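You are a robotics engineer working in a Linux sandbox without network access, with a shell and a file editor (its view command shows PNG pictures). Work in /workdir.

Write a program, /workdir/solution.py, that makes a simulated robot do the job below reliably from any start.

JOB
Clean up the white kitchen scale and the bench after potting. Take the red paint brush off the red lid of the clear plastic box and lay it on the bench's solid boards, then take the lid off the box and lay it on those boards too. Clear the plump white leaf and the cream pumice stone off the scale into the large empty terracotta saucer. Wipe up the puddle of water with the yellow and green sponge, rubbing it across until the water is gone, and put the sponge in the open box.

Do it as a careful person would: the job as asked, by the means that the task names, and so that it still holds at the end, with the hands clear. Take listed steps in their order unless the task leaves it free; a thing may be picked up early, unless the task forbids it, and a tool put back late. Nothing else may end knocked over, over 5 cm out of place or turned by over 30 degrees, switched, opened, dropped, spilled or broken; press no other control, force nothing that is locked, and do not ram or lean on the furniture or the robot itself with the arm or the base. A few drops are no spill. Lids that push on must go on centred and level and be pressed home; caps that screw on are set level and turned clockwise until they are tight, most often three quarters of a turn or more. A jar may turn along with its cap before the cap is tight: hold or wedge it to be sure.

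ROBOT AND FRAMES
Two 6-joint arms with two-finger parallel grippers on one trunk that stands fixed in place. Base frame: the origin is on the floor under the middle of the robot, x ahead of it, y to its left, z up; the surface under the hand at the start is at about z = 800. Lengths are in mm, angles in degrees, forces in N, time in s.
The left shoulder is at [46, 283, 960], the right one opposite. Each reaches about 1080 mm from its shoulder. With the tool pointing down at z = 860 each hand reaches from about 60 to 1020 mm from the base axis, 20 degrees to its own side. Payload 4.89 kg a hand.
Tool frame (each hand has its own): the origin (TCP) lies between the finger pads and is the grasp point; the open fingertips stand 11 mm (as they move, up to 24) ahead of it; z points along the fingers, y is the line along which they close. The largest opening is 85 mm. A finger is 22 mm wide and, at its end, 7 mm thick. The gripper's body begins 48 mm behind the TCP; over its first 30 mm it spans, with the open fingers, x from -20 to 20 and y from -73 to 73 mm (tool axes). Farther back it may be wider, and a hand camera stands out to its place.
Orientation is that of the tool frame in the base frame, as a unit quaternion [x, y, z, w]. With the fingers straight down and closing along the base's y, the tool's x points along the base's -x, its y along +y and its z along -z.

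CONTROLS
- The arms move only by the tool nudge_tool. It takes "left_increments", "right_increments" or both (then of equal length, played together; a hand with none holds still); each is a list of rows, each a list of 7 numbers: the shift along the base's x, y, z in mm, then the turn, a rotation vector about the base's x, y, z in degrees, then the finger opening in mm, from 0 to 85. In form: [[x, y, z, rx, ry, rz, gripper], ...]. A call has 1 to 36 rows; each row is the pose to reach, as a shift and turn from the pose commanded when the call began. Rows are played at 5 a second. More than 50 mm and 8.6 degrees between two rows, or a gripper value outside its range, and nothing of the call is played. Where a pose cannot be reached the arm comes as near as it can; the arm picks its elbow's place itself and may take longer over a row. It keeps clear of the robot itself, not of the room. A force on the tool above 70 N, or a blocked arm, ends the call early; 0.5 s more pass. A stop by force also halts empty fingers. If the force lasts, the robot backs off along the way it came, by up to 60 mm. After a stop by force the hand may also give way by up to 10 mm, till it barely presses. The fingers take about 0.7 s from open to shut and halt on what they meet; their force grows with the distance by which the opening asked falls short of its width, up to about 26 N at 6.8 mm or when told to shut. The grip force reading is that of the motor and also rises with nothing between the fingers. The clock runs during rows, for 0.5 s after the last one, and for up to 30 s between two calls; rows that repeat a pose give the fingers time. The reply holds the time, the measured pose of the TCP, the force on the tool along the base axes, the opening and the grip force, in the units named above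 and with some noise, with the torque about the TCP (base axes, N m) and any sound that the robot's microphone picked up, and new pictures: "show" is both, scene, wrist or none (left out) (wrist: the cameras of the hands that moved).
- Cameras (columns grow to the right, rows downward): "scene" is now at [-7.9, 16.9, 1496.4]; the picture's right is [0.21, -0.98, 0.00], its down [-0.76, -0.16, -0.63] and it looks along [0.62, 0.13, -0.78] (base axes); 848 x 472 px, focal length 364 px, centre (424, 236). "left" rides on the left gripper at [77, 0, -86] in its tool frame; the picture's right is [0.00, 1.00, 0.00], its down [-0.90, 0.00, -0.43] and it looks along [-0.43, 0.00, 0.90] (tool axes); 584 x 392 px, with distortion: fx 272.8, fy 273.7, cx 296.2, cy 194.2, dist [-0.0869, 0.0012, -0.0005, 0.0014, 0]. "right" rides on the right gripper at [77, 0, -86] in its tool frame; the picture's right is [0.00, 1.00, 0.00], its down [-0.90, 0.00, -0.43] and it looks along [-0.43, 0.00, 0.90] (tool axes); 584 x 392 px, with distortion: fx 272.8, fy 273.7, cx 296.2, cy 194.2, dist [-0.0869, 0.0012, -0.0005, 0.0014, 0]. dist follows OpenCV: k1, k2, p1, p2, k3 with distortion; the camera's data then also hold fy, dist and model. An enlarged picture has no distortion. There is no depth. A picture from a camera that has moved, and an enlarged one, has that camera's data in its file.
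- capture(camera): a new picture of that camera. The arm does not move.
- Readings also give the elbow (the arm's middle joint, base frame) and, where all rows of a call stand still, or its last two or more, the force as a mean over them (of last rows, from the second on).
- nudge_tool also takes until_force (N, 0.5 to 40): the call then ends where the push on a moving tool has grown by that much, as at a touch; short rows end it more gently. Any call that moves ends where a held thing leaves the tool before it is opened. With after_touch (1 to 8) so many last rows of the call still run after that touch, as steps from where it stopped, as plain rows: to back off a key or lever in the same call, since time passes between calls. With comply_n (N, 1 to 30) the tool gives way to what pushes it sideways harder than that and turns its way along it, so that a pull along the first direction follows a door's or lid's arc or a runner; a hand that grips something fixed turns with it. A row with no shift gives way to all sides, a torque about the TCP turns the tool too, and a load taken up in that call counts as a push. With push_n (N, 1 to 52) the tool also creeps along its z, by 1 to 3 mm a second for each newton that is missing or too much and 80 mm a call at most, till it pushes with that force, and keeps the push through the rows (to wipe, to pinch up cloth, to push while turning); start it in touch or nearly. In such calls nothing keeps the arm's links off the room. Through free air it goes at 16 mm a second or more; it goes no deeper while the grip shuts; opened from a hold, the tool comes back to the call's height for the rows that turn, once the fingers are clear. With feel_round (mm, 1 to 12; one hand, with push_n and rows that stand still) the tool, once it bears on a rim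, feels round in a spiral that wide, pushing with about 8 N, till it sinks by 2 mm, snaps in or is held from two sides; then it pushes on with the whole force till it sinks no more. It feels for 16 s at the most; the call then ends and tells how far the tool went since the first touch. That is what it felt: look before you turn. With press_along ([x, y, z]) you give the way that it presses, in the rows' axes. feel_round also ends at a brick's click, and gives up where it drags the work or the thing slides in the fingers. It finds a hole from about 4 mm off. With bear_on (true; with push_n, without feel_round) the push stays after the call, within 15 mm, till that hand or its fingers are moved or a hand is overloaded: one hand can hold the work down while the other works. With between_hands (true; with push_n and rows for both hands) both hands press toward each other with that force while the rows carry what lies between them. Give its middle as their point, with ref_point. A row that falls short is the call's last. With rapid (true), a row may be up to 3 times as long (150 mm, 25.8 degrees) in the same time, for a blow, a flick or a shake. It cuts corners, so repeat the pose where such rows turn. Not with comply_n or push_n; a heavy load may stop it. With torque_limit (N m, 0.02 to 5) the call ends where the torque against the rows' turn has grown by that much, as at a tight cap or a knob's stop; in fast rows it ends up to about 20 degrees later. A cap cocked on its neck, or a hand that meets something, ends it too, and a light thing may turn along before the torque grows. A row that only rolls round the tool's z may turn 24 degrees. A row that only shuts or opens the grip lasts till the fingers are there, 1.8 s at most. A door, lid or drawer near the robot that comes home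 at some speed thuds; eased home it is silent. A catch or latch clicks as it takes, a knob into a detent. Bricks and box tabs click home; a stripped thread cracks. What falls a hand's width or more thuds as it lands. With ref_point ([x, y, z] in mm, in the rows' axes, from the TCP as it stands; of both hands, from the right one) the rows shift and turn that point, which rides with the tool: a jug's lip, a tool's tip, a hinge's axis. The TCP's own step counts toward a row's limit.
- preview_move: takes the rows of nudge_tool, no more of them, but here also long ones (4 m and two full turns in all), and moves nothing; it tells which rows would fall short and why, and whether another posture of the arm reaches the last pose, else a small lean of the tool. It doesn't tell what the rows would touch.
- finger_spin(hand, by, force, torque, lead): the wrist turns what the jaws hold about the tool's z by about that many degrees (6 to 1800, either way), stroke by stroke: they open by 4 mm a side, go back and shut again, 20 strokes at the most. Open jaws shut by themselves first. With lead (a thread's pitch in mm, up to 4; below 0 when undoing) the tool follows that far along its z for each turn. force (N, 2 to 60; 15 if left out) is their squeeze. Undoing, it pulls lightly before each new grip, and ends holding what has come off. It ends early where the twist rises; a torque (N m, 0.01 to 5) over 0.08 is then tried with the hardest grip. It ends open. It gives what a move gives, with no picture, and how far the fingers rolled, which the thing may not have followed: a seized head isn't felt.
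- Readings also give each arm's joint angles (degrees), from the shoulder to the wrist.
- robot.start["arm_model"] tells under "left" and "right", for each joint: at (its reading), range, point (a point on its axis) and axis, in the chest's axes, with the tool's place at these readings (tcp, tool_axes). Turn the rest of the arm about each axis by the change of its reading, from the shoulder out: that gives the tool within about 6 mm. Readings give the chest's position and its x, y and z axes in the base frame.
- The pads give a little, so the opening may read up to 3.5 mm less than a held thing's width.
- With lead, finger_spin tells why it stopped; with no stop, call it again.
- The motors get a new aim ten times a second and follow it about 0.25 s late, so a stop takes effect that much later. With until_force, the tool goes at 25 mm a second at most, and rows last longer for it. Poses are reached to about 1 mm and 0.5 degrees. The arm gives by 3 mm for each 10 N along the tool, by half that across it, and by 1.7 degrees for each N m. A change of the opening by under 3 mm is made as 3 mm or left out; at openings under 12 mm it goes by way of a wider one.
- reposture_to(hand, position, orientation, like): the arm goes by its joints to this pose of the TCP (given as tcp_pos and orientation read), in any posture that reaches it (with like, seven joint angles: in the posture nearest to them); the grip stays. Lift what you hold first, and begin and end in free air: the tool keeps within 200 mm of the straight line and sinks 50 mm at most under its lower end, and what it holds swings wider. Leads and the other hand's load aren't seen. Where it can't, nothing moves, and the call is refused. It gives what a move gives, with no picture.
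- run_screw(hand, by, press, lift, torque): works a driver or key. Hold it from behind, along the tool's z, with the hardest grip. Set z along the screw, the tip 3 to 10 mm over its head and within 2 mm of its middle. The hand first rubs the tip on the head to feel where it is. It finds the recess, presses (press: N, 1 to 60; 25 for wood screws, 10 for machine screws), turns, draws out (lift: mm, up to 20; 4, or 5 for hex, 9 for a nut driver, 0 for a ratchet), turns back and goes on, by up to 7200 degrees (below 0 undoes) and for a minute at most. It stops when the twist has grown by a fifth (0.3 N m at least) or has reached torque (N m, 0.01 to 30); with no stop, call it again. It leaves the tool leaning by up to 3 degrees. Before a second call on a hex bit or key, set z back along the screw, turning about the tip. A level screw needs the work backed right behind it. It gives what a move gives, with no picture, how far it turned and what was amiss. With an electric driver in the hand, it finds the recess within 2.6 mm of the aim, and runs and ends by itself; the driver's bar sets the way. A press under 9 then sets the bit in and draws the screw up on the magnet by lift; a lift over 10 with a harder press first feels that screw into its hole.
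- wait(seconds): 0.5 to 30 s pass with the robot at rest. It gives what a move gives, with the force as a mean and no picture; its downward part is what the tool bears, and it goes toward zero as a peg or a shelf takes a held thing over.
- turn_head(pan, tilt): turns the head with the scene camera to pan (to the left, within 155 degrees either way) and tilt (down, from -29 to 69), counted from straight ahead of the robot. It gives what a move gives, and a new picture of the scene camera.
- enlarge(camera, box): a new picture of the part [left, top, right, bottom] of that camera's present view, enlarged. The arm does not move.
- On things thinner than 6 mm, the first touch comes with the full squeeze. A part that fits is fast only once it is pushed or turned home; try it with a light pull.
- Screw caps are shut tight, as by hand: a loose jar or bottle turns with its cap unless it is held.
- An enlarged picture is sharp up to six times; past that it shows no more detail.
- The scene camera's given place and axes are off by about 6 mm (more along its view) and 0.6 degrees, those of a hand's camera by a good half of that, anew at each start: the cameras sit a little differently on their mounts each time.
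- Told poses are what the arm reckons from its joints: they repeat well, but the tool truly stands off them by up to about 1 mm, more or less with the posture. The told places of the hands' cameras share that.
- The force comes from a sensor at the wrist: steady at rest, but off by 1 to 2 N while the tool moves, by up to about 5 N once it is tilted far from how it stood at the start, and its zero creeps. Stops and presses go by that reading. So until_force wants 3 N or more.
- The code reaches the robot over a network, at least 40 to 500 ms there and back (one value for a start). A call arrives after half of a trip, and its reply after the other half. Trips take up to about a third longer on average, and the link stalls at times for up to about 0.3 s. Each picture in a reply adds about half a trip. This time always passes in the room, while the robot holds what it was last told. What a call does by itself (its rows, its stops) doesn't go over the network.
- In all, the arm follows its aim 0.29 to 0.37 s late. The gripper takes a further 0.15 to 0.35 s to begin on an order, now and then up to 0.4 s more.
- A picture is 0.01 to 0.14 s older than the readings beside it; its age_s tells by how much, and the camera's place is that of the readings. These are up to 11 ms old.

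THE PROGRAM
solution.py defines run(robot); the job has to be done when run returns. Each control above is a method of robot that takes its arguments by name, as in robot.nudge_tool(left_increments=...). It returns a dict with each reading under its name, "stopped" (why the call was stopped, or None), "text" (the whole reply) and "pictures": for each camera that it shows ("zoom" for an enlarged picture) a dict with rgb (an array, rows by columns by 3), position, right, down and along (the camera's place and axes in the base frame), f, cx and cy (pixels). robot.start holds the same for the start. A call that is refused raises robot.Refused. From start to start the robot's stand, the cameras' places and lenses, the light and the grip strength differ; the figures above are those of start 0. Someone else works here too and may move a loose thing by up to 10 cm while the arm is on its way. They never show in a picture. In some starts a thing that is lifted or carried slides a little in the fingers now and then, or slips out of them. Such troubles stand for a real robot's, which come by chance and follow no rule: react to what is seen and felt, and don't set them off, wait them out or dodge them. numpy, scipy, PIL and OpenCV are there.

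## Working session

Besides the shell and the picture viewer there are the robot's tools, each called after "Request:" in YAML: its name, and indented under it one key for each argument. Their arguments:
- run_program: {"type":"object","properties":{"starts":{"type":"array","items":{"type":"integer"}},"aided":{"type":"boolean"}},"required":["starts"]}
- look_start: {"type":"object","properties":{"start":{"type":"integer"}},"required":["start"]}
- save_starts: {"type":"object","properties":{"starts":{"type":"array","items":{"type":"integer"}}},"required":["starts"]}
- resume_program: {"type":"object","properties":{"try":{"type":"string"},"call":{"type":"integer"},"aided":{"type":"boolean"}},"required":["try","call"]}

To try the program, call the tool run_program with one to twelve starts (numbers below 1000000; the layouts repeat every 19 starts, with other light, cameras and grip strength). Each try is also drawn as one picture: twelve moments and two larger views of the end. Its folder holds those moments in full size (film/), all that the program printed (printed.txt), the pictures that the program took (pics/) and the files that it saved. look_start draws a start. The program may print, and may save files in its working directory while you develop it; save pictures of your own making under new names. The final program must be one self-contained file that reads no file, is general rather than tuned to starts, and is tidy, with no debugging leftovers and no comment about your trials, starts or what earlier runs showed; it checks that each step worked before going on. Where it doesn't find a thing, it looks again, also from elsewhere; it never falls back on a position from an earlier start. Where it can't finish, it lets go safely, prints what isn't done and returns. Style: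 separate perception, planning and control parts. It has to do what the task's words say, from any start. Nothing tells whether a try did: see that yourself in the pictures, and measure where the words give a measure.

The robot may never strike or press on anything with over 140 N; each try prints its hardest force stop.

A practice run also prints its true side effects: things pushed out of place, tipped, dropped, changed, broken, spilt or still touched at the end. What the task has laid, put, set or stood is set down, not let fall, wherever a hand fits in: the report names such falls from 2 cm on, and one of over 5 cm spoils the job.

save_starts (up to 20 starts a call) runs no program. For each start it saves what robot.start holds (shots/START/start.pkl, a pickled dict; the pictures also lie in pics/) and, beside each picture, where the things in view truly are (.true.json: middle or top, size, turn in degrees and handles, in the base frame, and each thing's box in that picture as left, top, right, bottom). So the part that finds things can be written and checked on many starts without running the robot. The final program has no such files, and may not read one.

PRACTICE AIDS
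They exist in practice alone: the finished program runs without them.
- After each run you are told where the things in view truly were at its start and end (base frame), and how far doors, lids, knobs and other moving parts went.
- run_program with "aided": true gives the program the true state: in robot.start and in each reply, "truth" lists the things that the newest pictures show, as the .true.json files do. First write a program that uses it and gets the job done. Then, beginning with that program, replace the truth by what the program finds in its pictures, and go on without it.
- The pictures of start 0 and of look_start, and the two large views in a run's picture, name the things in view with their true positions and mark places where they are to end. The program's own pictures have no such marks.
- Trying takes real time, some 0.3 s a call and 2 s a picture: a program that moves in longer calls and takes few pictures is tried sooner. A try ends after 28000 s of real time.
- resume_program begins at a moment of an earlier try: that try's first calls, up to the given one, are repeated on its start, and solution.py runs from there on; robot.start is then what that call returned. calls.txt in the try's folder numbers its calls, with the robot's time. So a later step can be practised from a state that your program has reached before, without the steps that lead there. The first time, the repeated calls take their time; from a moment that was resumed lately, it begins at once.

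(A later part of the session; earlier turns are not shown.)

```bash
cd /workdir; mkdir -p dev viz; cat > dev/summ.py <<'E'
import pickle, json, numpy as np
from PIL import Image
for i in range(19):
    s=pickle.load(open(f'shots/{i}/start.pkl','rb'))
    T={}
    for c in ['scene','left','right']:
        for t in json.load(open(f'shots/{i}/pics/000_{c}.true.json'))['things']:
            T.setdefault(t['name'],t)
    print('---',i,s['left_tcp_pos'],s['right_tcp_pos'],s['head pan, tilt'],s['pictures']['scene']['position'], s['chest position'], s['left_orientation'], s['right_orientation'])
    for n,t in sorted(T.items()):
        print('   ',n,{k:v for k,v in t.items() if k not in('name','box','moves','now','shut_open','axis')})
E
python3 dev/summ.py
```

```text
--- 0 [506.8, 240.3, 1162.6] [604.9, -244.9, 1130.3] [12.2, 50.9] [  -7.9   16.9 1496.4] [0.1, -0.0, 959.9] [0.0, 1.0, 0.0, 0.001] [0.001, 1.0, 0.0, 0.001]
    cocoon plant leaf {'centre': [691.0, 255.0, 823.0], 'size': [47.0, 10.0, 12.0], 'yaw': -90.0, 'tilt': 30, 'foot_top_z': [815.0, 831.0]}
    cuttings box {'centre': [650.0, -200.0, 830.0], 'size': [162.0, 90.0, 61.0], 'yaw': 1.0, 'tilt': 0, 'foot_top_z': [800.0, 861.0]}
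    kitchen scale {'centre': [670.0, 220.0, 809.0], 'size': [170.0, 220.0, 18.0], 'yaw': -90.0, 'tilt': 0, 'foot_top_z': [800.0, 818.0]}
    kitchen scale tare button {'centre': [584.0, 165.0, 819.0], 'handles': [[584.0, 165.0, 821.0]]}
    lid {'centre': [650.0, -200.0, 859.0], 'size': [170.0, 98.0, 17.0], 'yaw': 1.0, 'tilt': 0, 'foot_top_z': [851.0, 868.0]}
    paint brush {'centre': [667.0, -215.0, 872.0], 'size': [165.0, 38.0, 12.0], 'yaw': 11.0, 'tilt': 1, 'foot_top_z': [866.0, 879.0], 'handles': [[620.0, -224.0, 872.0]]}
    pot saucer {'centre': [890.0, 220.0, 810.0], 'size': [136.0, 133.0, 20.0], 'yaw': -90.0, 'tilt': 0, 'foot_top_z': [800.0, 820.0]}
    potting bench {'top': [760.0, -200.0, 800.0], 'size': [1680.0, 450.0], 'yaw': -90.0}
    pumice stone {'centre': [692.0, 183.0, 829.0], 'size': [26.0, 27.0, 23.0], 'yaw': -88.0, 'tilt': 27, 'foot_top_z': [810.0, 847.0]}
    sponge {'centre': [670.0, 0.0, 816.0], 'corners': [[715.0, -30.0, 829.0], [715.0, 30.0, 803.0], [625.0, 30.0, 803.0], [625.0, -30.0, 803.0]], 'top_z': 832.0}
    tool drawer {'centre': [716.0, -200.0, 705.0], 'handles': [[506.0, -200.0, 715.0]]}
--- 1 [542.8, 140.9, 1111.7] [619.0, -433.8, 1085.5] [0.2, 39.9] [3.5000e+00 4.0000e-01 1.5127e+03] [-0.2, 0.1, 960.1] [0.0, 1.0, 0.0, 0.0] [0.0, 1.0, 0.0, 0.0]
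    cocoon plant leaf {'centre': [691.0, 205.0, 823.0], 'size': [47.0, 10.0, 12.0], 'yaw': -90.0, 'tilt': 30, 'foot_top_z': [815.0, 831.0]}
    cream glazed pot {'centre': [875.0, -635.0, 858.0], 'size': [121.0, 119.0, 117.0], 'yaw': -90.0, 'tilt': 0, 'foot_top_z': [800.0, 917.0]}
    cuttings box {'centre': [650.0, -250.0, 830.0], 'size': [162.0, 90.0, 61.0], 'yaw': 1.0, 'tilt': 0, 'foot_top_z': [800.0, 861.0]}
    kitchen scale {'centre': [670.0, 170.0, 809.0], 'size': [170.0, 220.0, 18.0], 'yaw': -90.0, 'tilt': 0, 'foot_top_z': [800.0, 818.0]}
    kitchen scale tare button {'centre': [584.0, 115.0, 819.0], 'handles': [[584.0, 115.0, 821.0]]}
    lid {'centre': [650.0, -250.0, 859.0], 'size': [170.0, 98.0, 17.0], 'yaw': 1.0, 'tilt': 0, 'foot_top_z': [851.0, 868.0]}
    paint brush {'centre': [667.0, -265.0, 872.0], 'size': [165.0, 38.0, 12.0], 'yaw': 11.0, 'tilt': 1, 'foot_top_z': [866.0, 879.0], 'handles': [[620.0, -274.0, 872.0]]}
    pot saucer {'centre': [890.0, 170.0, 810.0], 'size': [136.0, 133.0, 20.0], 'yaw': -90.0, 'tilt': 0, 'foot_top_z': [800.0, 820.0]}
    potting bench {'top': [760.0, -250.0, 800.0], 'size': [1680.0, 450.0], 'yaw': -90.0}
    pumice stone {'centre': [692.0, 133.0, 829.0], 'size': [26.0, 27.0, 23.0], 'yaw': -88.0, 'tilt': 27, 'foot_top_z': [810.0, 847.0]}
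    sponge {'centre': [670.0, -50.0, 816.0], 'corners': [[715.0, -80.0, 829.0], [715.0, -20.0, 803.0], [625.0, -20.0, 803.0], [625.0, -80.0, 803.0]], 'top_z': 832.0}
    sprung prong of the tweezer spoon {'centre': [676.0, -772.0, 805.0], 'pivot': [673.0, -798.0, 807.0]}
    tool drawer {'centre': [716.0, -250.0, 705.0], 'handles': [[506.0, -250.0, 715.0]]}
--- 2 [553.2, 88.9, 1103.6] [501.7, -335.2, 1100.2] [18.1, 50.6] [  -9.8   25.  1496.8] [0.0, -0.1, 960.1] [0.0, 1.0, 0.0, 0.0] [0.0, 1.0, 0.0, 0.0]
    cocoon plant leaf {'centre': [691.0, 155.0, 823.0], 'size': [47.0, 10.0, 12.0], 'yaw': -90.0, 'tilt': 30, 'foot_top_z': [815.0, 831.0]}
    cuttings box {'centre': [650.0, -300.0, 830.0], 'size': [162.0, 90.0, 61.0], 'yaw': 1.0, 'tilt': 0, 'foot_top_z': [800.0, 861.0]}
    kitchen scale {'centre': [670.0, 120.0, 809.0], 'size': [170.0, 220.0, 18.0], 'yaw': -90.0, 'tilt': 0, 'foot_top_z': [800.0, 818.0]}
    kitchen scale tare button {'centre': [584.0, 65.0, 819.0], 'handles': [[584.0, 65.0, 821.0]]}
    lid {'centre': [650.0, -300.0, 859.0], 'size': [170.0, 98.0, 17.0], 'yaw': 1.0, 'tilt': 0, 'foot_top_z': [851.0, 868.0]}
    paint brush {'centre': [667.0, -315.0, 872.0], 'size': [165.0, 38.0, 12.0], 'yaw': 11.0, 'tilt': 1, 'foot_top_z': [866.0, 879.0], 'handles': [[620.0, -324.0, 872.0]]}
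    pot saucer {'centre': [890.0, 120.0, 810.0], 'size': [136.0, 133.0, 20.0], 'yaw': -90.0, 'tilt': 0, 'foot_top_z': [800.0, 820.0]}
    potting bench {'top': [760.0, -300.0, 800.0], 'size': [1680.0, 450.0], 'yaw': -90.0}
    pumice stone {'centre': [692.0, 83.0, 829.0], 'size': [26.0, 27.0, 23.0], 'yaw': -88.0, 'tilt': 27, 'foot_top_z': [810.0, 847.0]}
    sponge {'centre': [670.0, -100.0, 816.0], 'corners': [[715.0, -130.0, 829.0], [715.0, -70.0, 803.0], [625.0, -70.0, 803.0], [625.0, -130.0, 803.0]], 'top_z': 832.0}
--- 3 [626.7, 247.1, 1114.5] [516.2, -355.1, 1086.5] [9.9, 42.8] [   0.    15.  1508.2] [0.0, 0.1, 960.0] [0.0, 1.0, 0.0, 0.0] [0.0, 1.0, 0.0, 0.0]
    cocoon plant leaf {'centre': [741.0, 205.0, 823.0], 'size': [47.0, 10.0, 12.0], 'yaw': -90.0, 'tilt': 30, 'foot_top_z': [815.0, 831.0]}
    cuttings box {'centre': [700.0, -250.0, 830.0], 'size': [162.0, 90.0, 61.0], 'yaw': 1.0, 'tilt': 0, 'foot_top_z': [800.0, 861.0]}
    fertiliser jar {'centre': [950.0, 305.0, 849.0], 'size': [60.0, 60.0, 98.0], 'yaw': -90.0, 'tilt': 0, 'foot_top_z': [800.0, 898.0]}
    kitchen scale {'centre': [720.0, 170.0, 809.0], 'size': [170.0, 220.0, 18.0], 'yaw': -90.0, 'tilt': 0, 'foot_top_z': [800.0, 818.0]}
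    kitchen scale tare button {'centre': [634.0, 115.0, 819.0], 'handles': [[634.0, 115.0, 821.0]]}
    label drawer {'centre': [767.0, 288.0, 705.0], 'handles': [[556.0, 288.0, 715.0]]}
    lid {'centre': [700.0, -250.0, 859.0], 'size': [170.0, 98.0, 17.0], 'yaw': 1.0, 'tilt': 0, 'foot_top_z': [851.0, 868.0]}
    paint brush {'centre': [717.0, -265.0, 872.0], 'size': [165.0, 38.0, 12.0], 'yaw': 11.0, 'tilt': 1, 'foot_top_z': [866.0, 879.0], 'handles': [[670.0, -274.0, 872.0]]}
    pot saucer {'centre': [940.0, 170.0, 810.0], 'size': [136.0, 133.0, 20.0], 'yaw': -90.0, 'tilt': 0, 'foot_top_z': [800.0, 820.0]}
    potting bench {'top': [810.0, -250.0, 800.0], 'size': [1680.0, 450.0], 'yaw': -90.0}
    pumice stone {'centre': [742.0, 133.0, 829.0], 'size': [26.0, 27.0, 23.0], 'yaw': -88.0, 'tilt': 27, 'foot_top_z': [810.0, 847.0]}
    sponge {'centre': [720.0, -50.0, 816.0], 'corners': [[765.0, -80.0, 829.0], [765.0, -20.0, 803.0], [675.0, -20.0, 803.0], [675.0, -80.0, 803.0]], 'top_z': 832.0}
--- 4 [527.5, 189.3, 1101.7] [652.5, -391.5, 1086.0] [4.4, 46.1] [  -1.8    6.4 1503.2] [-0.2, 0.1, 960.0] [0.0, 1.0, 0.0, 0.0] [0.0, 1.0, -0.001, 0.001]
    cocoon plant leaf {'centre': [691.0, 255.0, 823.0], 'size': [47.0, 10.0, 12.0], 'yaw': -90.0, 'tilt': 30, 'foot_top_z': [815.0, 831.0]}
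    cream glazed pot {'centre': [875.0, -585.0, 858.0], 'size': [121.0, 119.0, 117.0], 'yaw': -90.0, 'tilt': 0, 'foot_top_z': [800.0, 917.0]}
    cuttings box {'centre': [650.0, -200.0, 830.0], 'size': [162.0, 90.0, 61.0], 'yaw': 1.0, 'tilt': 0, 'foot_top_z': [800.0, 861.0]}
    kitchen scale {'centre': [670.0, 220.0, 809.0], 'size': [170.0, 220.0, 18.0], 'yaw': -90.0, 'tilt': 0, 'foot_top_z': [800.0, 818.0]}
    kitchen scale tare button {'centre': [584.0, 165.0, 819.0], 'handles': [[584.0, 165.0, 821.0]]}
    lid {'centre': [650.0, -200.0, 859.0], 'size': [170.0, 98.0, 17.0], 'yaw': 1.0, 'tilt': 0, 'foot_top_z': [851.0, 868.0]}
    paint brush {'centre': [667.0, -215.0, 872.0], 'size': [165.0, 38.0, 12.0], 'yaw': 11.0, 'tilt': 1, 'foot_top_z': [866.0, 879.0], 'handles': [[620.0, -224.0, 872.0]]}
    pot saucer {'centre': [890.0, 220.0, 810.0], 'size': [136.0, 133.0, 20.0], 'yaw': -90.0, 'tilt': 0, 'foot_top_z': [800.0, 820.0]}
    potting bench {'top': [760.0, -200.0, 800.0], 'size': [1680.0, 450.0], 'yaw': -90.0}
    pumice stone {'centre': [692.0, 183.0, 829.0], 'size': [26.0, 27.0, 23.0], 'yaw': -88.0, 'tilt': 27, 'foot_top_z': [810.0, 847.0]}
    shrivelled leaf {'centre': [843.0, -432.0, 803.0], 'size': [41.0, 14.0, 8.0], 'yaw': -55.0, 'tilt': 17, 'foot_top_z': [797.0, 810.0]}
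    sponge {'centre': [670.0, 0.0, 816.0], 'corners': [[715.0, -30.0, 829.0], [715.0, 30.0, 803.0], [625.0, 30.0, 803.0], [625.0, -30.0, 803.0]], 'top_z': 832.0}
    sprung prong of the tweezer spoon {'centre': [676.0, -722.0, 805.0], 'pivot': [673.0, -748.0, 807.0]}
    tool drawer {'centre': [716.0, -200.0, 705.0], 'handles': [[506.0, -200.0, 715.0]]}
--- 5 [530.6, 181.1, 1144.2] [594.8, -413.5, 1146.8] [2.8, 49.5] [  -4.9    4.  1498.4] [0.2, 0.0, 959.9] [0.0, 1.0, 0.0, 0.0] [0.0, 1.0, 0.0, 0.0]
    cocoon plant leaf {'centre': [691.0, 205.0, 823.0], 'size': [47.0, 10.0, 12.0], 'yaw': -90.0, 'tilt': 30, 'foot_top_z': [815.0, 831.0]}
    cuttings box {'centre': [650.0, -250.0, 830.0], 'size': [162.0, 90.0, 61.0], 'yaw': 1.0, 'tilt': 0, 'foot_top_z': [800.0, 861.0]}
    kitchen scale {'centre': [670.0, 170.0, 809.0], 'size': [170.0, 220.0, 18.0], 'yaw': -90.0, 'tilt': 0, 'foot_top_z': [800.0, 818.0]}
    kitchen scale tare button {'centre': [584.0, 115.0, 819.0], 'handles': [[584.0, 115.0, 821.0]]}
    lid {'centre': [650.0, -250.0, 859.0], 'size': [170.0, 98.0, 17.0], 'yaw': 1.0, 'tilt': 0, 'foot_top_z': [851.0, 868.0]}
    paint brush {'centre': [667.0, -265.0, 872.0], 'size': [165.0, 38.0, 12.0], 'yaw': 11.0, 'tilt': 1, 'foot_top_z': [866.0, 879.0], 'handles': [[620.0, -274.0, 872.0]]}
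    pot saucer {'centre': [890.0, 170.0, 810.0], 'size': [136.0, 133.0, 20.0], 'yaw': -90.0, 'tilt': 0, 'foot_top_z': [800.0, 820.0]}
    potting bench {'top': [760.0, -250.0, 800.0], 'size': [1680.0, 450.0], 'yaw': -90.0}
    pumice stone {'centre': [692.0, 133.0, 829.0], 'size': [26.0, 27.0, 23.0], 'yaw': -88.0, 'tilt': 27, 'foot_top_z': [810.0, 847.0]}
    sponge {'centre': [670.0, -50.0, 816.0], 'corners': [[715.0, -80.0, 829.0], [715.0, -20.0, 803.0], [625.0, -20.0, 803.0], [625.0, -80.0, 803.0]], 'top_z': 832.0}
--- 6 [547.2, 122.9, 1106.7] [566.8, -419.9, 1131.9] [7.5, 42.8] [5.0000e-01 1.1400e+01 1.5082e+03] [-0.2, 0.2, 960.0] [0.0, 1.0, -0.001, 0.001] [0.0, 1.0, 0.0, 0.0]
    cocoon plant leaf {'centre': [691.0, 155.0, 823.0], 'size': [47.0, 10.0, 12.0], 'yaw': -90.0, 'tilt': 30, 'foot_top_z': [815.0, 831.0]}
    cuttings box {'centre': [650.0, -300.0, 830.0], 'size': [162.0, 90.0, 61.0], 'yaw': 1.0, 'tilt': 0, 'foot_top_z': [800.0, 861.0]}
    kitchen scale {'centre': [670.0, 120.0, 809.0], 'size': [170.0, 220.0, 18.0], 'yaw': -90.0, 'tilt': 0, 'foot_top_z': [800.0, 818.0]}
    kitchen scale tare button {'centre': [584.0, 65.0, 819.0], 'handles': [[584.0, 65.0, 821.0]]}
    lid {'centre': [650.0, -300.0, 859.0], 'size': [170.0, 98.0, 17.0], 'yaw': 1.0, 'tilt': 0, 'foot_top_z': [851.0, 868.0]}
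    paint brush {'centre': [667.0, -315.0, 872.0], 'size': [165.0, 38.0, 12.0], 'yaw': 11.0, 'tilt': 1, 'foot_top_z': [866.0, 879.0], 'handles': [[620.0, -324.0, 872.0]]}
    pot saucer {'centre': [890.0, 120.0, 810.0], 'size': [136.0, 133.0, 20.0], 'yaw': -90.0, 'tilt': 0, 'foot_top_z': [800.0, 820.0]}
    potting bench {'top': [760.0, -300.0, 800.0], 'size': [1680.0, 450.0], 'yaw': -90.0}
    pumice stone {'centre': [692.0, 83.0, 829.0], 'size': [26.0, 27.0, 23.0], 'yaw': -88.0, 'tilt': 27, 'foot_top_z': [810.0, 847.0]}
    shrivelled leaf {'centre': [843.0, -532.0, 803.0], 'size': [41.0, 14.0, 8.0], 'yaw': -55.0, 'tilt': 17, 'foot_top_z': [797.0, 810.0]}
    sponge {'centre': [670.0, -100.0, 816.0], 'corners': [[715.0, -130.0, 829.0], [715.0, -70.0, 803.0], [625.0, -70.0, 803.0], [625.0, -130.0, 803.0]], 'top_z': 832.0}
--- 7 [572.7, 208.9, 1122.3] [552.4, -295.1, 1157.4] [2.4, 48.5] [  -3.9    3.5 1499.7] [0.0, -0.0, 959.9] [0.0, 1.0, 0.0, 0.0] [0.0, 1.0, 0.0, 0.0]
    cocoon plant leaf {'centre': [741.0, 205.0, 823.0], 'size': [47.0, 10.0, 12.0], 'yaw': -90.0, 'tilt': 30, 'foot_top_z': [815.0, 831.0]}
    cuttings box {'centre': [700.0, -250.0, 830.0], 'size': [162.0, 90.0, 61.0], 'yaw': 1.0, 'tilt': 0, 'foot_top_z': [800.0, 861.0]}
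    kitchen scale {'centre': [720.0, 170.0, 809.0], 'size': [170.0, 220.0, 18.0], 'yaw': -90.0, 'tilt': 0, 'foot_top_z': [800.0, 818.0]}
    kitchen scale tare button {'centre': [634.0, 115.0, 819.0], 'handles': [[634.0, 115.0, 821.0]]}
    lid {'centre': [700.0, -250.0, 859.0], 'size': [170.0, 98.0, 17.0], 'yaw': 1.0, 'tilt': 0, 'foot_top_z': [851.0, 868.0]}
    paint brush {'centre': [717.0, -265.0, 872.0], 'size': [165.0, 38.0, 12.0], 'yaw': 11.0, 'tilt': 1, 'foot_top_z': [866.0, 879.0], 'handles': [[670.0, -275.0, 872.0]]}
    pot saucer {'centre': [940.0, 170.0, 810.0], 'size': [136.0, 133.0, 20.0], 'yaw': -90.0, 'tilt': 0, 'foot_top_z': [800.0, 820.0]}
    potting bench {'top': [810.0, -250.0, 800.0], 'size': [1680.0, 450.0], 'yaw': -90.0}
    pumice stone {'centre': [742.0, 133.0, 829.0], 'size': [26.0, 27.0, 23.0], 'yaw': -88.0, 'tilt': 27, 'foot_top_z': [810.0, 847.0]}
    sponge {'centre': [720.0, -50.0, 816.0], 'corners': [[765.0, -80.0, 829.0], [765.0, -20.0, 803.0], [675.0, -20.0, 803.0], [675.0, -80.0, 803.0]], 'top_z': 832.0}
--- 8 [540.0, 151.3, 1117.4] [593.5, -335.0, 1103.2] [17.6, 35.2] [   2.4   28.1 1520.3] [0.2, -0.0, 959.9] [0.0, 1.0, 0.0, 0.0] [0.0, 1.0, 0.0, 0.0]
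    cocoon plant leaf {'centre': [691.0, 255.0, 823.0], 'size': [47.0, 10.0, 12.0], 'yaw': -90.0, 'tilt': 30, 'foot_top_z': [815.0, 831.0]}
    cuttings box {'centre': [650.0, -200.0, 830.0], 'size': [162.0, 90.0, 61.0], 'yaw': 1.0, 'tilt': 0, 'foot_top_z': [800.0, 861.0]}
    kitchen scale {'centre': [670.0, 220.0, 809.0], 'size': [170.0, 220.0, 18.0], 'yaw': -90.0, 'tilt': 0, 'foot_top_z': [800.0, 818.0]}
    kitchen scale tare button {'centre': [584.0, 165.0, 819.0], 'handles': [[584.0, 165.0, 821.0]]}
    lid {'centre': [650.0, -200.0, 859.0], 'size': [170.0, 98.0, 17.0], 'yaw': 1.0, 'tilt': 0, 'foot_top_z': [851.0, 868.0]}
    paint brush {'centre': [667.0, -215.0, 872.0], 'size': [165.0, 38.0, 12.0], 'yaw': 11.0, 'tilt': 1, 'foot_top_z': [866.0, 879.0], 'handles': [[620.0, -224.0, 872.0]]}
    pot saucer {'centre': [890.0, 220.0, 810.0], 'size': [136.0, 133.0, 20.0], 'yaw': -90.0, 'tilt': 0, 'foot_top_z': [800.0, 820.0]}
    potting bench {'top': [760.0, -200.0, 800.0], 'size': [1680.0, 450.0], 'yaw': -90.0}
    pumice stone {'centre': [692.0, 183.0, 829.0], 'size': [26.0, 27.0, 23.0], 'yaw': -88.0, 'tilt': 27, 'foot_top_z': [810.0, 847.0]}
    shrivelled leaf {'centre': [843.0, -432.0, 803.0], 'size': [41.0, 14.0, 8.0], 'yaw': -55.0, 'tilt': 17, 'foot_top_z': [797.0, 810.0]}
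    sponge {'centre': [670.0, 0.0, 816.0], 'corners': [[715.0, -30.0, 829.0], [715.0, 30.0, 803.0], [625.0, 30.0, 803.0], [625.0, -30.0, 803.0]], 'top_z': 832.0}
    tool drawer {'centre': [716.0, -200.0, 705.0], 'handles': [[506.0, -200.0, 715.0]]}
--- 9 [542.5, 141.4, 1157.2] [503.3, -247.4, 1144.7] [6.7, 34.7] [   6.3   10.8 1521. ] [0.1, -0.1, 960.0] [-0.001, 1.0, 0.001, -0.001] [0.0, 1.0, 0.0, 0.0]
    cocoon plant leaf {'centre': [691.0, 205.0, 823.0], 'size': [47.0, 10.0, 12.0], 'yaw': -90.0, 'tilt': 30, 'foot_top_z': [815.0, 831.0]}
< truncated lines 115-116 >
...220.0, 18.0], 'yaw': -90.0, 'tilt': 0, 'foot_top_z': [800.0, 818.0]}
    kitchen scale tare button {'centre': [584.0, 115.0, 819.0], 'handles': [[584.0, 115.0, 821.0]]}
    lid {'centre': [650.0, -250.0, 859.0], 'size': [170.0, 98.0, 17.0], 'yaw': 1.0, 'tilt': 0, 'foot_top_z': [851.0, 868.0]}
    paint brush {'centre': [667.0, -265.0, 872.0], 'size': [165.0, 38.0, 12.0], 'yaw': 11.0, 'tilt': 1, 'foot_top_z': [866.0, 879.0], 'handles': [[620.0, -274.0, 872.0]]}
    pot saucer {'centre': [890.0, 170.0, 810.0], 'size': [136.0, 133.0, 20.0], 'yaw': -90.0, 'tilt': 0, 'foot_top_z': [800.0, 820.0]}
    potting bench {'top': [760.0, -250.0, 800.0], 'size': [1680.0, 450.0], 'yaw': -90.0}
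    pumice stone {'centre': [692.0, 133.0, 829.0], 'size': [26.0, 27.0, 23.0], 'yaw': -88.0, 'tilt': 27, 'foot_top_z': [810.0, 847.0]}
    sponge {'centre': [670.0, -50.0, 816.0], 'corners': [[715.0, -80.0, 829.0], [715.0, -20.0, 803.0], [625.0, -20.0, 803.0], [625.0, -80.0, 803.0]], 'top_z': 832.0}
--- 10 [469.2, 66.9, 1131.7] [601.3, -484.6, 1165.0] [19.7, 50.2] [ -10.2   27.2 1497.3] [0.2, -0.1, 959.9] [0.0, 1.0, 0.0, 0.0] [0.0, 1.0, 0.0, 0.0]
    cocoon plant leaf {'centre': [691.0, 155.0, 823.0], 'size': [47.0, 10.0, 12.0], 'yaw': -90.0, 'tilt': 30, 'foot_top_z': [815.0, 831.0]}
    cuttings box {'centre': [650.0, -300.0, 830.0], 'size': [162.0, 90.0, 61.0], 'yaw': 1.0, 'tilt': 0, 'foot_top_z': [800.0, 861.0]}
    kitchen scale {'centre': [670.0, 120.0, 809.0], 'size': [170.0, 220.0, 18.0], 'yaw': -90.0, 'tilt': 0, 'foot_top_z': [800.0, 818.0]}
    kitchen scale tare button {'centre': [584.0, 65.0, 819.0], 'handles': [[584.0, 65.0, 821.0]]}
    lid {'centre': [650.0, -300.0, 859.0], 'size': [170.0, 98.0, 17.0], 'yaw': 1.0, 'tilt': 0, 'foot_top_z': [851.0, 868.0]}
    paint brush {'centre': [667.0, -315.0, 872.0], 'size': [165.0, 38.0, 12.0], 'yaw': 11.0, 'tilt': 1, 'foot_top_z': [866.0, 879.0], 'handles': [[620.0, -324.0, 872.0]]}
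    pot saucer {'centre': [890.0, 120.0, 810.0], 'size': [136.0, 133.0, 20.0], 'yaw': -90.0, 'tilt': 0, 'foot_top_z': [800.0, 820.0]}
    pumice stone {'centre': [692.0, 83.0, 829.0], 'size': [26.0, 27.0, 23.0], 'yaw': -88.0, 'tilt': 27, 'foot_top_z': [810.0, 847.0]}
    sponge {'centre': [670.0, -100.0, 816.0], 'corners': [[715.0, -130.0, 829.0], [715.0, -70.0, 803.0], [625.0, -70.0, 803.0], [625.0, -130.0, 803.0]], 'top_z': 832.0}
--- 11 [546.5, 126.1, 1073.6] [622.6, -294.7, 1109.3] [12.7, 39.3] [   1.8   19.8 1513.6] [-0.1, 0.0, 960.0] [0.0, 1.0, 0.0, 0.0] [0.0, 1.0, 0.0, 0.0]
    cocoon plant leaf {'centre': [741.0, 205.0, 823.0], 'size': [47.0, 10.0, 12.0], 'yaw': -90.0, 'tilt': 30, 'foot_top_z': [815.0, 831.0]}
    cuttings box {'centre': [700.0, -250.0, 830.0], 'size': [162.0, 90.0, 61.0], 'yaw': 1.0, 'tilt': 0, 'foot_top_z': [800.0, 861.0]}
    kitchen scale {'centre': [720.0, 170.0, 809.0], 'size': [170.0, 220.0, 18.0], 'yaw': -90.0, 'tilt': 0, 'foot_top_z': [800.0, 818.0]}
    kitchen scale tare button {'centre': [634.0, 115.0, 819.0], 'handles': [[634.0, 115.0, 821.0]]}
    lid {'centre': [700.0, -250.0, 859.0], 'size': [170.0, 98.0, 17.0], 'yaw': 1.0, 'tilt': 0, 'foot_top_z': [851.0, 868.0]}
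    paint brush {'centre': [717.0, -265.0, 872.0], 'size': [165.0, 38.0, 12.0], 'yaw': 11.0, 'tilt': 1, 'foot_top_z': [866.0, 879.0], 'handles': [[670.0, -275.0, 872.0]]}
    pot saucer {'centre': [940.0, 170.0, 810.0], 'size': [136.0, 133.0, 20.0], 'yaw': -90.0, 'tilt': 0, 'foot_top_z': [800.0, 820.0]}
    potting bench {'top': [810.0, -250.0, 800.0], 'size': [1680.0, 450.0], 'yaw': -90.0}
    pumice stone {'centre': [742.0, 133.0, 829.0], 'size': [26.0, 27.0, 23.0], 'yaw': -88.0, 'tilt': 27, 'foot_top_z': [810.0, 847.0]}
    sponge {'centre': [720.0, -50.0, 816.0], 'corners': [[765.0, -80.0, 829.0], [765.0, -20.0, 803.0], [675.0, -20.0, 803.0], [675.0, -80.0, 803.0]], 'top_z': 832.0}
    tool drawer {'centre': [766.0, -250.0, 705.0], 'handles': [[556.0, -250.0, 715.0]]}
--- 12 [589.8, 253.5, 1075.1] [540.1, -292.9, 1139.4] [10.0, 44.1] [-1.0000e+00  1.5000e+01  1.5063e+03] [0.1, -0.1, 960.1] [0.0, 1.0, 0.0, 0.0] [0.0, 1.0, 0.0, 0.0]
    cocoon plant leaf {'centre': [691.0, 255.0, 823.0], 'size': [47.0, 10.0, 12.0], 'yaw': -90.0, 'tilt': 30, 'foot_top_z': [815.0, 831.0]}
    cuttings box {'centre': [650.0, -200.0, 830.0], 'size': [162.0, 90.0, 61.0], 'yaw': 1.0, 'tilt': 0, 'foot_top_z': [800.0, 861.0]}
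    fertiliser jar {'centre': [900.0, 355.0, 849.0], 'size': [60.0, 60.0, 98.0], 'yaw': -90.0, 'tilt': 0, 'foot_top_z': [800.0, 898.0]}
    kitchen scale {'centre': [670.0, 220.0, 809.0], 'size': [170.0, 220.0, 18.0], 'yaw': -90.0, 'tilt': 0, 'foot_top_z': [800.0, 818.0]}
    kitchen scale tare button {'centre': [584.0, 165.0, 819.0], 'handles': [[584.0, 165.0, 821.0]]}
    label drawer {'centre': [717.0, 338.0, 705.0], 'handles': [[506.0, 338.0, 715.0]]}
    lid {'centre': [650.0, -200.0, 859.0], 'size': [170.0, 98.0, 17.0], 'yaw': 1.0, 'tilt': 0, 'foot_top_z': [851.0, 868.0]}
    paint brush {'centre': [667.0, -215.0, 872.0], 'size': [165.0, 38.0, 12.0], 'yaw': 11.0, 'tilt': 1, 'foot_top_z': [866.0, 879.0], 'handles': [[620.0, -224.0, 872.0]]}
    pot saucer {'centre': [890.0, 220.0, 810.0], 'size': [136.0, 133.0, 20.0], 'yaw': -90.0, 'tilt': 0, 'foot_top_z': [800.0, 820.0]}
    potting bench {'top': [760.0, -200.0, 800.0], 'size': [1680.0, 450.0], 'yaw': -90.0}
    pumice stone {'centre': [692.0, 183.0, 829.0], 'size': [26.0, 27.0, 23.0], 'yaw': -88.0, 'tilt': 27, 'foot_top_z': [810.0, 847.0]}
    sponge {'centre': [670.0, 0.0, 816.0], 'corners': [[715.0, -30.0, 829.0], [715.0, 30.0, 803.0], [625.0, 30.0, 803.0], [625.0, -30.0, 803.0]], 'top_z': 832.0}
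--- 13 [464.1, 100.5, 1172.5] [464.7, -312.8, 1159.5] [15.9, 50.5] [  -8.8   22.1 1497. ] [-0.1, 0.1, 960.0] [-0.001, 1.0, -0.001, 0.001] [0.0, 1.0, 0.0, 0.001]
    cocoon plant leaf {'centre': [691.0, 205.0, 823.0], 'size': [47.0, 10.0, 12.0], 'yaw': -90.0, 'tilt': 30, 'foot_top_z': [815.0, 831.0]}
    cuttings box {'centre': [650.0, -250.0, 830.0], 'size': [162.0, 90.0, 61.0], 'yaw': 1.0, 'tilt': 0, 'foot_top_z': [800.0, 861.0]}
    kitchen scale {'centre': [670.0, 170.0, 809.0], 'size': [170.0, 220.0, 18.0], 'yaw': -90.0, 'tilt': 0, 'foot_top_z': [800.0, 818.0]}
    kitchen scale tare button {'centre': [584.0, 115.0, 819.0], 'handles': [[584.0, 115.0, 821.0]]}
    lid {'centre': [650.0, -250.0, 859.0], 'size': [170.0, 98.0, 17.0], 'yaw': 1.0, 'tilt': 0, 'foot_top_z': [851.0, 868.0]}
    paint brush {'centre': [667.0, -265.0, 872.0], 'size': [165.0, 38.0, 12.0], 'yaw': 11.0, 'tilt': 1, 'foot_top_z': [866.0, 879.0], 'handles': [[620.0, -274.0, 872.0]]}
    pot saucer {'centre': [890.0, 170.0, 810.0], 'size': [136.0, 133.0, 20.0], 'yaw': -90.0, 'tilt': 0, 'foot_top_z': [800.0, 820.0]}
    pumice stone {'centre': [692.0, 133.0, 829.0], 'size': [26.0, 27.0, 23.0], 'yaw': -88.0, 'tilt': 27, 'foot_top_z': [810.0, 847.0]}
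    sponge {'centre': [670.0, -50.0, 816.0], 'corners': [[715.0, -80.0, 829.0], [715.0, -20.0, 803.0], [625.0, -20.0, 803.0], [625.0, -80.0, 803.0]], 'top_z': 832.0}
--- 14 [610.1, 169.6, 1100.4] [607.7, -330.6, 1090.1] [2.4, 42.4] [1.5000e+00 3.6000e+00 1.5089e+03] [-0.1, -0.0, 960.0] [0.0, 1.0, 0.0, 0.0] [0.0, 1.0, 0.0, 0.0]
    cocoon plant leaf {'centre': [691.0, 155.0, 823.0], 'size': [47.0, 10.0, 12.0], 'yaw': -90.0, 'tilt': 30, 'foot_top_z': [815.0, 831.0]}
    cuttings box {'centre': [650.0, -300.0, 830.0], 'size': [162.0, 90.0, 61.0], 'yaw': 1.0, 'tilt': 0, 'foot_top_z': [800.0, 861.0]}
    fertiliser jar {'centre': [900.0, 255.0, 849.0], 'size': [60.0, 60.0, 98.0], 'yaw': -90.0, 'tilt': 0, 'foot_top_z': [800.0, 898.0]}
    kitchen scale {'centre': [670.0, 120.0, 809.0], 'size': [170.0, 220.0, 18.0], 'yaw': -90.0, 'tilt': 0, 'foot_top_z': [800.0, 818.0]}
    kitchen scale tare button {'centre': [584.0, 65.0, 819.0], 'handles': [[584.0, 65.0, 821.0]]}
    label drawer {'centre': [717.0, 238.0, 705.0], 'handles': [[506.0, 238.0, 715.0]]}
    lid {'centre': [650.0, -300.0, 859.0], 'size': [170.0, 98.0, 17.0], 'yaw': 1.0, 'tilt': 0, 'foot_top_z': [851.0, 868.0]}
    paint brush {'centre': [667.0, -315.0, 872.0], 'size': [165.0, 38.0, 12.0], 'yaw': 11.0, 'tilt': 1, 'foot_top_z': [866.0, 879.0], 'handles': [[620.0, -324.0, 872.0]]}
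    pot saucer {'centre': [890.0, 120.0, 810.0], 'size': [136.0, 133.0, 20.0], 'yaw': -90.0, 'tilt': 0, 'foot_top_z': [800.0, 820.0]}
    potting bench {'top': [760.0, -300.0, 800.0], 'size': [1680.0, 450.0], 'yaw': -90.0}
    pumice stone {'centre': [692.0, 83.0, 829.0], 'size': [26.0, 27.0, 23.0], 'yaw': -88.0, 'tilt': 27, 'foot_top_z': [810.0, 847.0]}
    shrivelled leaf {'centre': [843.0, -532.0, 803.0], 'size': [41.0, 14.0, 8.0], 'yaw': -55.0, 'tilt': 17, 'foot_top_z': [797.0, 810.0]}
    sponge {'centre': [670.0, -100.0, 816.0], 'corners': [[715.0, -130.0, 829.0], [715.0, -70.0, 803.0], [625.0, -70.0, 803.0], [625.0, -130.0, 803.0]], 'top_z': 832.0}
    tool drawer {'centre': [716.0, -300.0, 705.0], 'handles': [[506.0, -300.0, 715.0]]}
--- 15 [543.3, 137.9, 1121.2] [541.4, -244.3, 1138.8] [0.8, 30.8] [9.1000e+00 1.4000e+00 1.5273e+03] [-0.1, -0.0, 960.0] [0.0, 1.0, 0.0, 0.0] [0.0, 1.0, -0.001, 0.001]
    cocoon plant leaf {'centre': [741.0, 205.0, 823.0], 'size': [47.0, 10.0, 12.0], 'yaw': -90.0, 'tilt': 30, 'foot_top_z': [815.0, 831.0]}
    cuttings box {'centre': [700.0, -250.0, 830.0], 'size': [162.0, 90.0, 61.0], 'yaw': 1.0, 'tilt': 0, 'foot_top_z': [800.0, 861.0]}
    kitchen scale {'centre': [720.0, 170.0, 809.0], 'size': [170.0, 220.0, 18.0], 'yaw': -90.0, 'tilt': 0, 'foot_top_z': [800.0, 818.0]}
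    kitchen scale tare button {'centre': [634.0, 115.0, 819.0], 'handles': [[634.0, 115.0, 821.0]]}
    lid {'centre': [700.0, -250.0, 859.0], 'size': [170.0, 98.0, 17.0], 'yaw': 1.0, 'tilt': 0, 'foot_top_z': [851.0, 868.0]}
    paint brush {'centre': [717.0, -265.0, 872.0], 'size': [165.0, 38.0, 12.0], 'yaw': 11.0, 'tilt': 1, 'foot_top_z': [866.0, 879.0], 'handles': [[670.0, -275.0, 872.0]]}
    pot saucer {'centre': [940.0, 170.0, 810.0], 'size': [136.0, 133.0, 20.0], 'yaw': -90.0, 'tilt': 0, 'foot_top_z': [800.0, 820.0]}
    potting bench {'top': [810.0, -250.0, 800.0], 'size': [1680.0, 450.0], 'yaw': -90.0}
    pumice stone {'centre': [742.0, 133.0, 829.0], 'size': [26.0, 27.0, 23.0], 'yaw': -88.0, 'tilt': 27, 'foot_top_z': [810.0, 847.0]}
    sponge {'centre': [720.0, -50.0, 816.0], 'corners': [[765.0, -80.0, 829.0], [765.0, -20.0, 803.0], [675.0, -20.0, 803.0], [675.0, -80.0, 803.0]], 'top_z': 832.0}
--- 16 [551.0, 100.9, 1081.2] [570.1, -428.8, 1145.4] [-3.0, 50.6] [  -6.    -4.2 1496.8] [-0.1, -0.2, 959.8] [0.0, 1.0, 0.0, -0.001] [0.0, 1.0, 0.0, 0.0]
    cocoon plant leaf {'centre': [691.0, 155.0, 823.0], 'size': [47.0, 10.0, 12.0], 'yaw': -90.0, 'tilt': 30, 'foot_top_z': [815.0, 831.0]}
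    cuttings box {'centre': [650.0, -300.0, 830.0], 'size': [162.0, 90.0, 61.0], 'yaw': 1.0, 'tilt': 0, 'foot_top_z': [800.0, 861.0]}
    kitchen scale {'centre': [670.0, 120.0, 809.0], 'size': [170.0, 220.0, 18.0], 'yaw': -90.0, 'tilt': 0, 'foot_top_z': [800.0, 818.0]}
    kitchen scale tare button {'centre': [584.0, 65.0, 819.0], 'handles': [[584.0, 65.0, 821.0]]}
    label drawer {'centre': [717.0, 238.0, 705.0], 'handles': [[506.0, 238.0, 715.0]]}
    lid {'centre': [650.0, -300.0, 859.0], 'size': [170.0, 98.0, 17.0], 'yaw': 1.0, 'tilt': 0, 'foot_top_z': [851.0, 868.0]}
    paint brush {'centre': [667.0, -315.0, 872.0], 'size': [165.0, 38.0, 12.0], 'yaw': 11.0, 'tilt': 1, 'foot_top_z': [866.0, 879.0], 'handles': [[620.0, -324.0, 872.0]]}
    pot saucer {'centre': [890.0, 120.0, 810.0], 'size': [136.0, 133.0, 20.0], 'yaw': -90.0, 'tilt': 0, 'foot_top_z': [800.0, 820.0]}
    potting bench {'top': [760.0, -300.0, 800.0], 'size': [1680.0, 450.0], 'yaw': -90.0}
    pumice stone {'centre': [692.0, 83.0, 829.0], 'size': [26.0, 27.0, 23.0], 'yaw': -88.0, 'tilt': 27, 'foot_top_z': [810.0, 847.0]}
    sponge {'centre': [670.0, -100.0, 816.0], 'corners': [[715.0, -130.0, 829.0], [715.0, -70.0, 803.0], [625.0, -70.0, 803.0], [625.0, -130.0, 803.0]], 'top_z': 832.0}
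--- 17 [464.9, 93.1, 1165.9] [576.9, -297.4, 1177.5] [11.5, 48.6] [  -5.6   16.4 1499.6] [0.0, 0.0, 960.0] [0.0, 1.0, 0.0, 0.0] [0.0, 1.0, 0.0, 0.0]
    cocoon plant leaf {'centre': [741.0, 205.0, 823.0], 'size': [47.0, 10.0, 12.0], 'yaw': -90.0, 'tilt': 30, 'foot_top_z': [815.0, 831.0]}
    cuttings box {'centre': [700.0, -250.0, 830.0], 'size': [162.0, 90.0, 61.0], 'yaw': 1.0, 'tilt': 0, 'foot_top_z': [800.0, 861.0]}
    kitchen scale {'centre': [720.0, 170.0, 809.0], 'size': [170.0, 220.0, 18.0], 'yaw': -90.0, 'tilt': 0, 'foot_top_z': [800.0, 818.0]}
    kitchen scale tare button {'centre': [634.0, 115.0, 819.0], 'handles': [[634.0, 115.0, 821.0]]}
    lid {'centre': [700.0, -250.0, 859.0], 'size': [170.0, 98.0, 17.0], 'yaw': 1.0, 'tilt': 0, 'foot_top_z': [851.0, 868.0]}
    paint brush {'centre': [717.0, -265.0, 872.0], 'size': [165.0, 38.0, 12.0], 'yaw': 11.0, 'tilt': 1, 'foot_top_z': [866.0, 879.0], 'handles': [[670.0, -275.0, 872.0]]}
    pot saucer {'centre': [940.0, 170.0, 810.0], 'size': [136.0, 133.0, 20.0], 'yaw': -90.0, 'tilt': 0, 'foot_top_z': [800.0, 820.0]}
    pumice stone {'centre': [742.0, 133.0, 829.0], 'size': [26.0, 27.0, 23.0], 'yaw': -88.0, 'tilt': 27, 'foot_top_z': [810.0, 847.0]}
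    sponge {'centre': [720.0, -50.0, 816.0], 'corners': [[765.0, -80.0, 829.0], [765.0, -20.0, 803.0], [675.0, -20.0, 803.0], [675.0, -80.0, 803.0]], 'top_z': 832.0}
--- 18 [463.2, 102.6, 1169.1] [619.3, -306.2, 1137.8] [16.4, 44.6] [  -3.7   24.3 1505.5] [-0.0, -0.0, 959.9] [0.0, 1.0, 0.0, 0.0] [0.0, 1.0, 0.0, 0.0]
    cocoon plant leaf {'centre': [741.0, 205.0, 823.0], 'size': [47.0, 10.0, 12.0], 'yaw': -90.0, 'tilt': 30, 'foot_top_z': [815.0, 831.0]}
    cuttings box {'centre': [700.0, -250.0, 830.0], 'size': [162.0, 90.0, 61.0], 'yaw': 1.0, 'tilt': 0, 'foot_top_z': [800.0, 861.0]}
    kitchen scale {'centre': [720.0, 170.0, 809.0], 'size': [170.0, 220.0, 18.0], 'yaw': -90.0, 'tilt': 0, 'foot_top_z': [800.0, 818.0]}
    kitchen scale tare button {'centre': [634.0, 115.0, 819.0], 'handles': [[634.0, 115.0, 821.0]]}
    lid {'centre': [700.0, -250.0, 859.0], 'size': [170.0, 98.0, 17.0], 'yaw': 1.0, 'tilt': 0, 'foot_top_z': [851.0, 868.0]}
    paint brush {'centre': [717.0, -265.0, 872.0], 'size': [165.0, 38.0, 12.0], 'yaw': 11.0, 'tilt': 1, 'foot_top_z': [866.0, 879.0], 'handles': [[670.0, -275.0, 872.0]]}
    pot saucer {'centre': [940.0, 170.0, 810.0], 'size': [136.0, 133.0, 20.0], 'yaw': -90.0, 'tilt': 0, 'foot_top_z': [800.0, 820.0]}
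    pumice stone {'centre': [742.0, 133.0, 829.0], 'size': [26.0, 27.0, 23.0], 'yaw': -88.0, 'tilt': 27, 'foot_top_z': [810.0, 847.0]}
    sponge {'centre': [720.0, -50.0, 816.0], 'corners': [[765.0, -80.0, 829.0], [765.0, -20.0, 803.0], [675.0, -20.0, 803.0], [675.0, -80.0, 803.0]], 'top_z': 832.0}
```

```bash
cd /workdir; cat > dev/mont.py <<'E'
import pickle, numpy as np, cv2
for g,rng in enumerate([range(0,6),range(6,12),range(12,19)]):
    ims=[]
    for i in rng:
        s=pickle.load(open(f'shots/{i}/start.pkl','rb'))
        im=s['pictures']['scene']['rgb'][:,:,::-1].copy()
        cv2.putText(im,str(i),(10,30),0,1,(0,0,255),2)
        ims.append(im)
    if len(ims)%2: ims.append(ims[0]*0)
    cv2.imwrite(f'viz/scenes{g}.png',np.vstack([np.hstack(ims[k:k+2]) for k in range(0,len(ims),2)]))
E
python3 dev/mont.py
```

```text
(no output)
```

View /workdir/viz/scenes0.png

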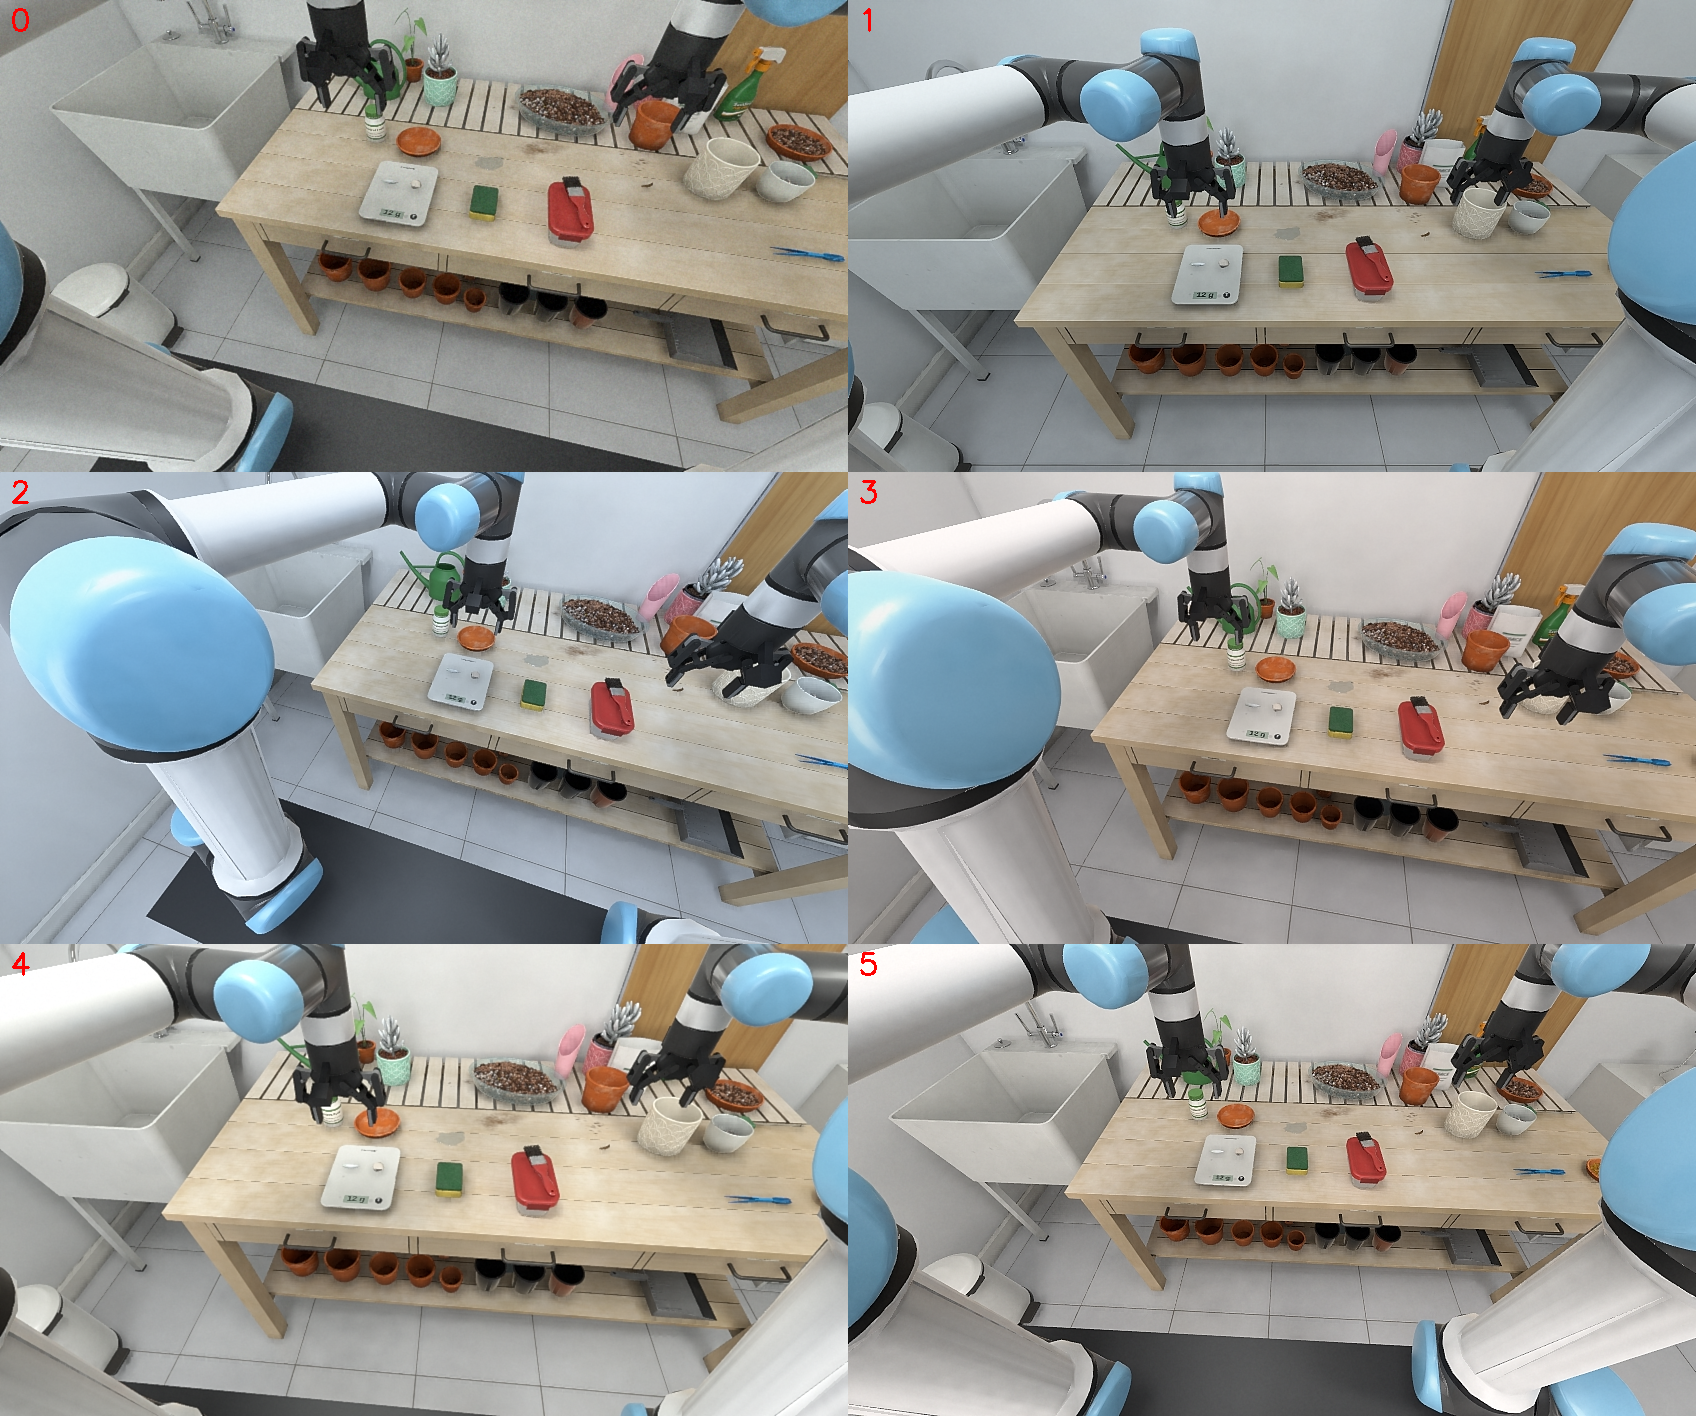

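```bash
cd /workdir; cat > solution.py <<'E'
import numpy as np
from scipy.spatial.transform import Rotation as R
from PIL import Image
DOWN=R.from_quat([0,1,0,0])
class Arm:
    def __init__(s,robot,side,st):
        s.r=robot; s.side=side; s.last=st
        s.p=np.array(st[side+'_tcp_pos'],float); s.R=R.from_quat(st[side+'_orientation']); s.g=85
    def go(s,p,rot=None,g=None,step=45,**kw):
        p=np.array(p,float); rot=s.R if rot is None else rot; g=s.g if g is None else g
        rv=(rot*s.R.inv()).as_rotvec(degrees=True); d=p-s.p
        n=int(max(1,np.ceil(np.linalg.norm(d)/step),np.ceil(np.linalg.norm(rv)/8)))
        rows=[[*(d*k/n),*(rv*k/n),g] for k in range(1,n+1)]
        rows=[[float(x) for x in r] for r in rows]
        rep=s.r.nudge_tool(**{s.side+'_increments':rows},**kw)
        s.p=p; s.R=rot; s.g=g; s.last=rep
        print(rep['text'])
        return rep
def run(robot):
    st=robot.start
    Rr=Arm(robot,'right',st); L=Arm(robot,'left',st)
    robot.enlarge(camera='scene',box=[520,160,630,260])
    robot.enlarge(camera='scene',box=[350,110,520,230])
    Rr.go([680,-200,1000],DOWN,show='wrist')
    robot.enlarge(camera='right',box=[150,20,450,320])
    # side views of the box
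    Rr.go([520,-200,930],R.from_euler('y',-50,degrees=True)*DOWN,show='wrist')
    robot.enlarge(camera='right',box=[150,20,450,320])
    Rr.go([600,-300,1000],R.from_euler('z',90,degrees=True)*DOWN)
    Rr.go([650,-300,930],R.from_euler('z',90,degrees=True)*R.from_euler('y',-55,degrees=True)*DOWN,show='wrist')
    robot.enlarge(camera='right',box=[100,20,500,320])
    L.go([700,220,950],DOWN,show='wrist')
    robot.enlarge(camera='left',box=[150,50,450,250])
    L.go([900,20,1000],DOWN,show='wrist')
    robot.enlarge(camera='left',box=[150,50,450,250])
E
```

```text
(no output)
```

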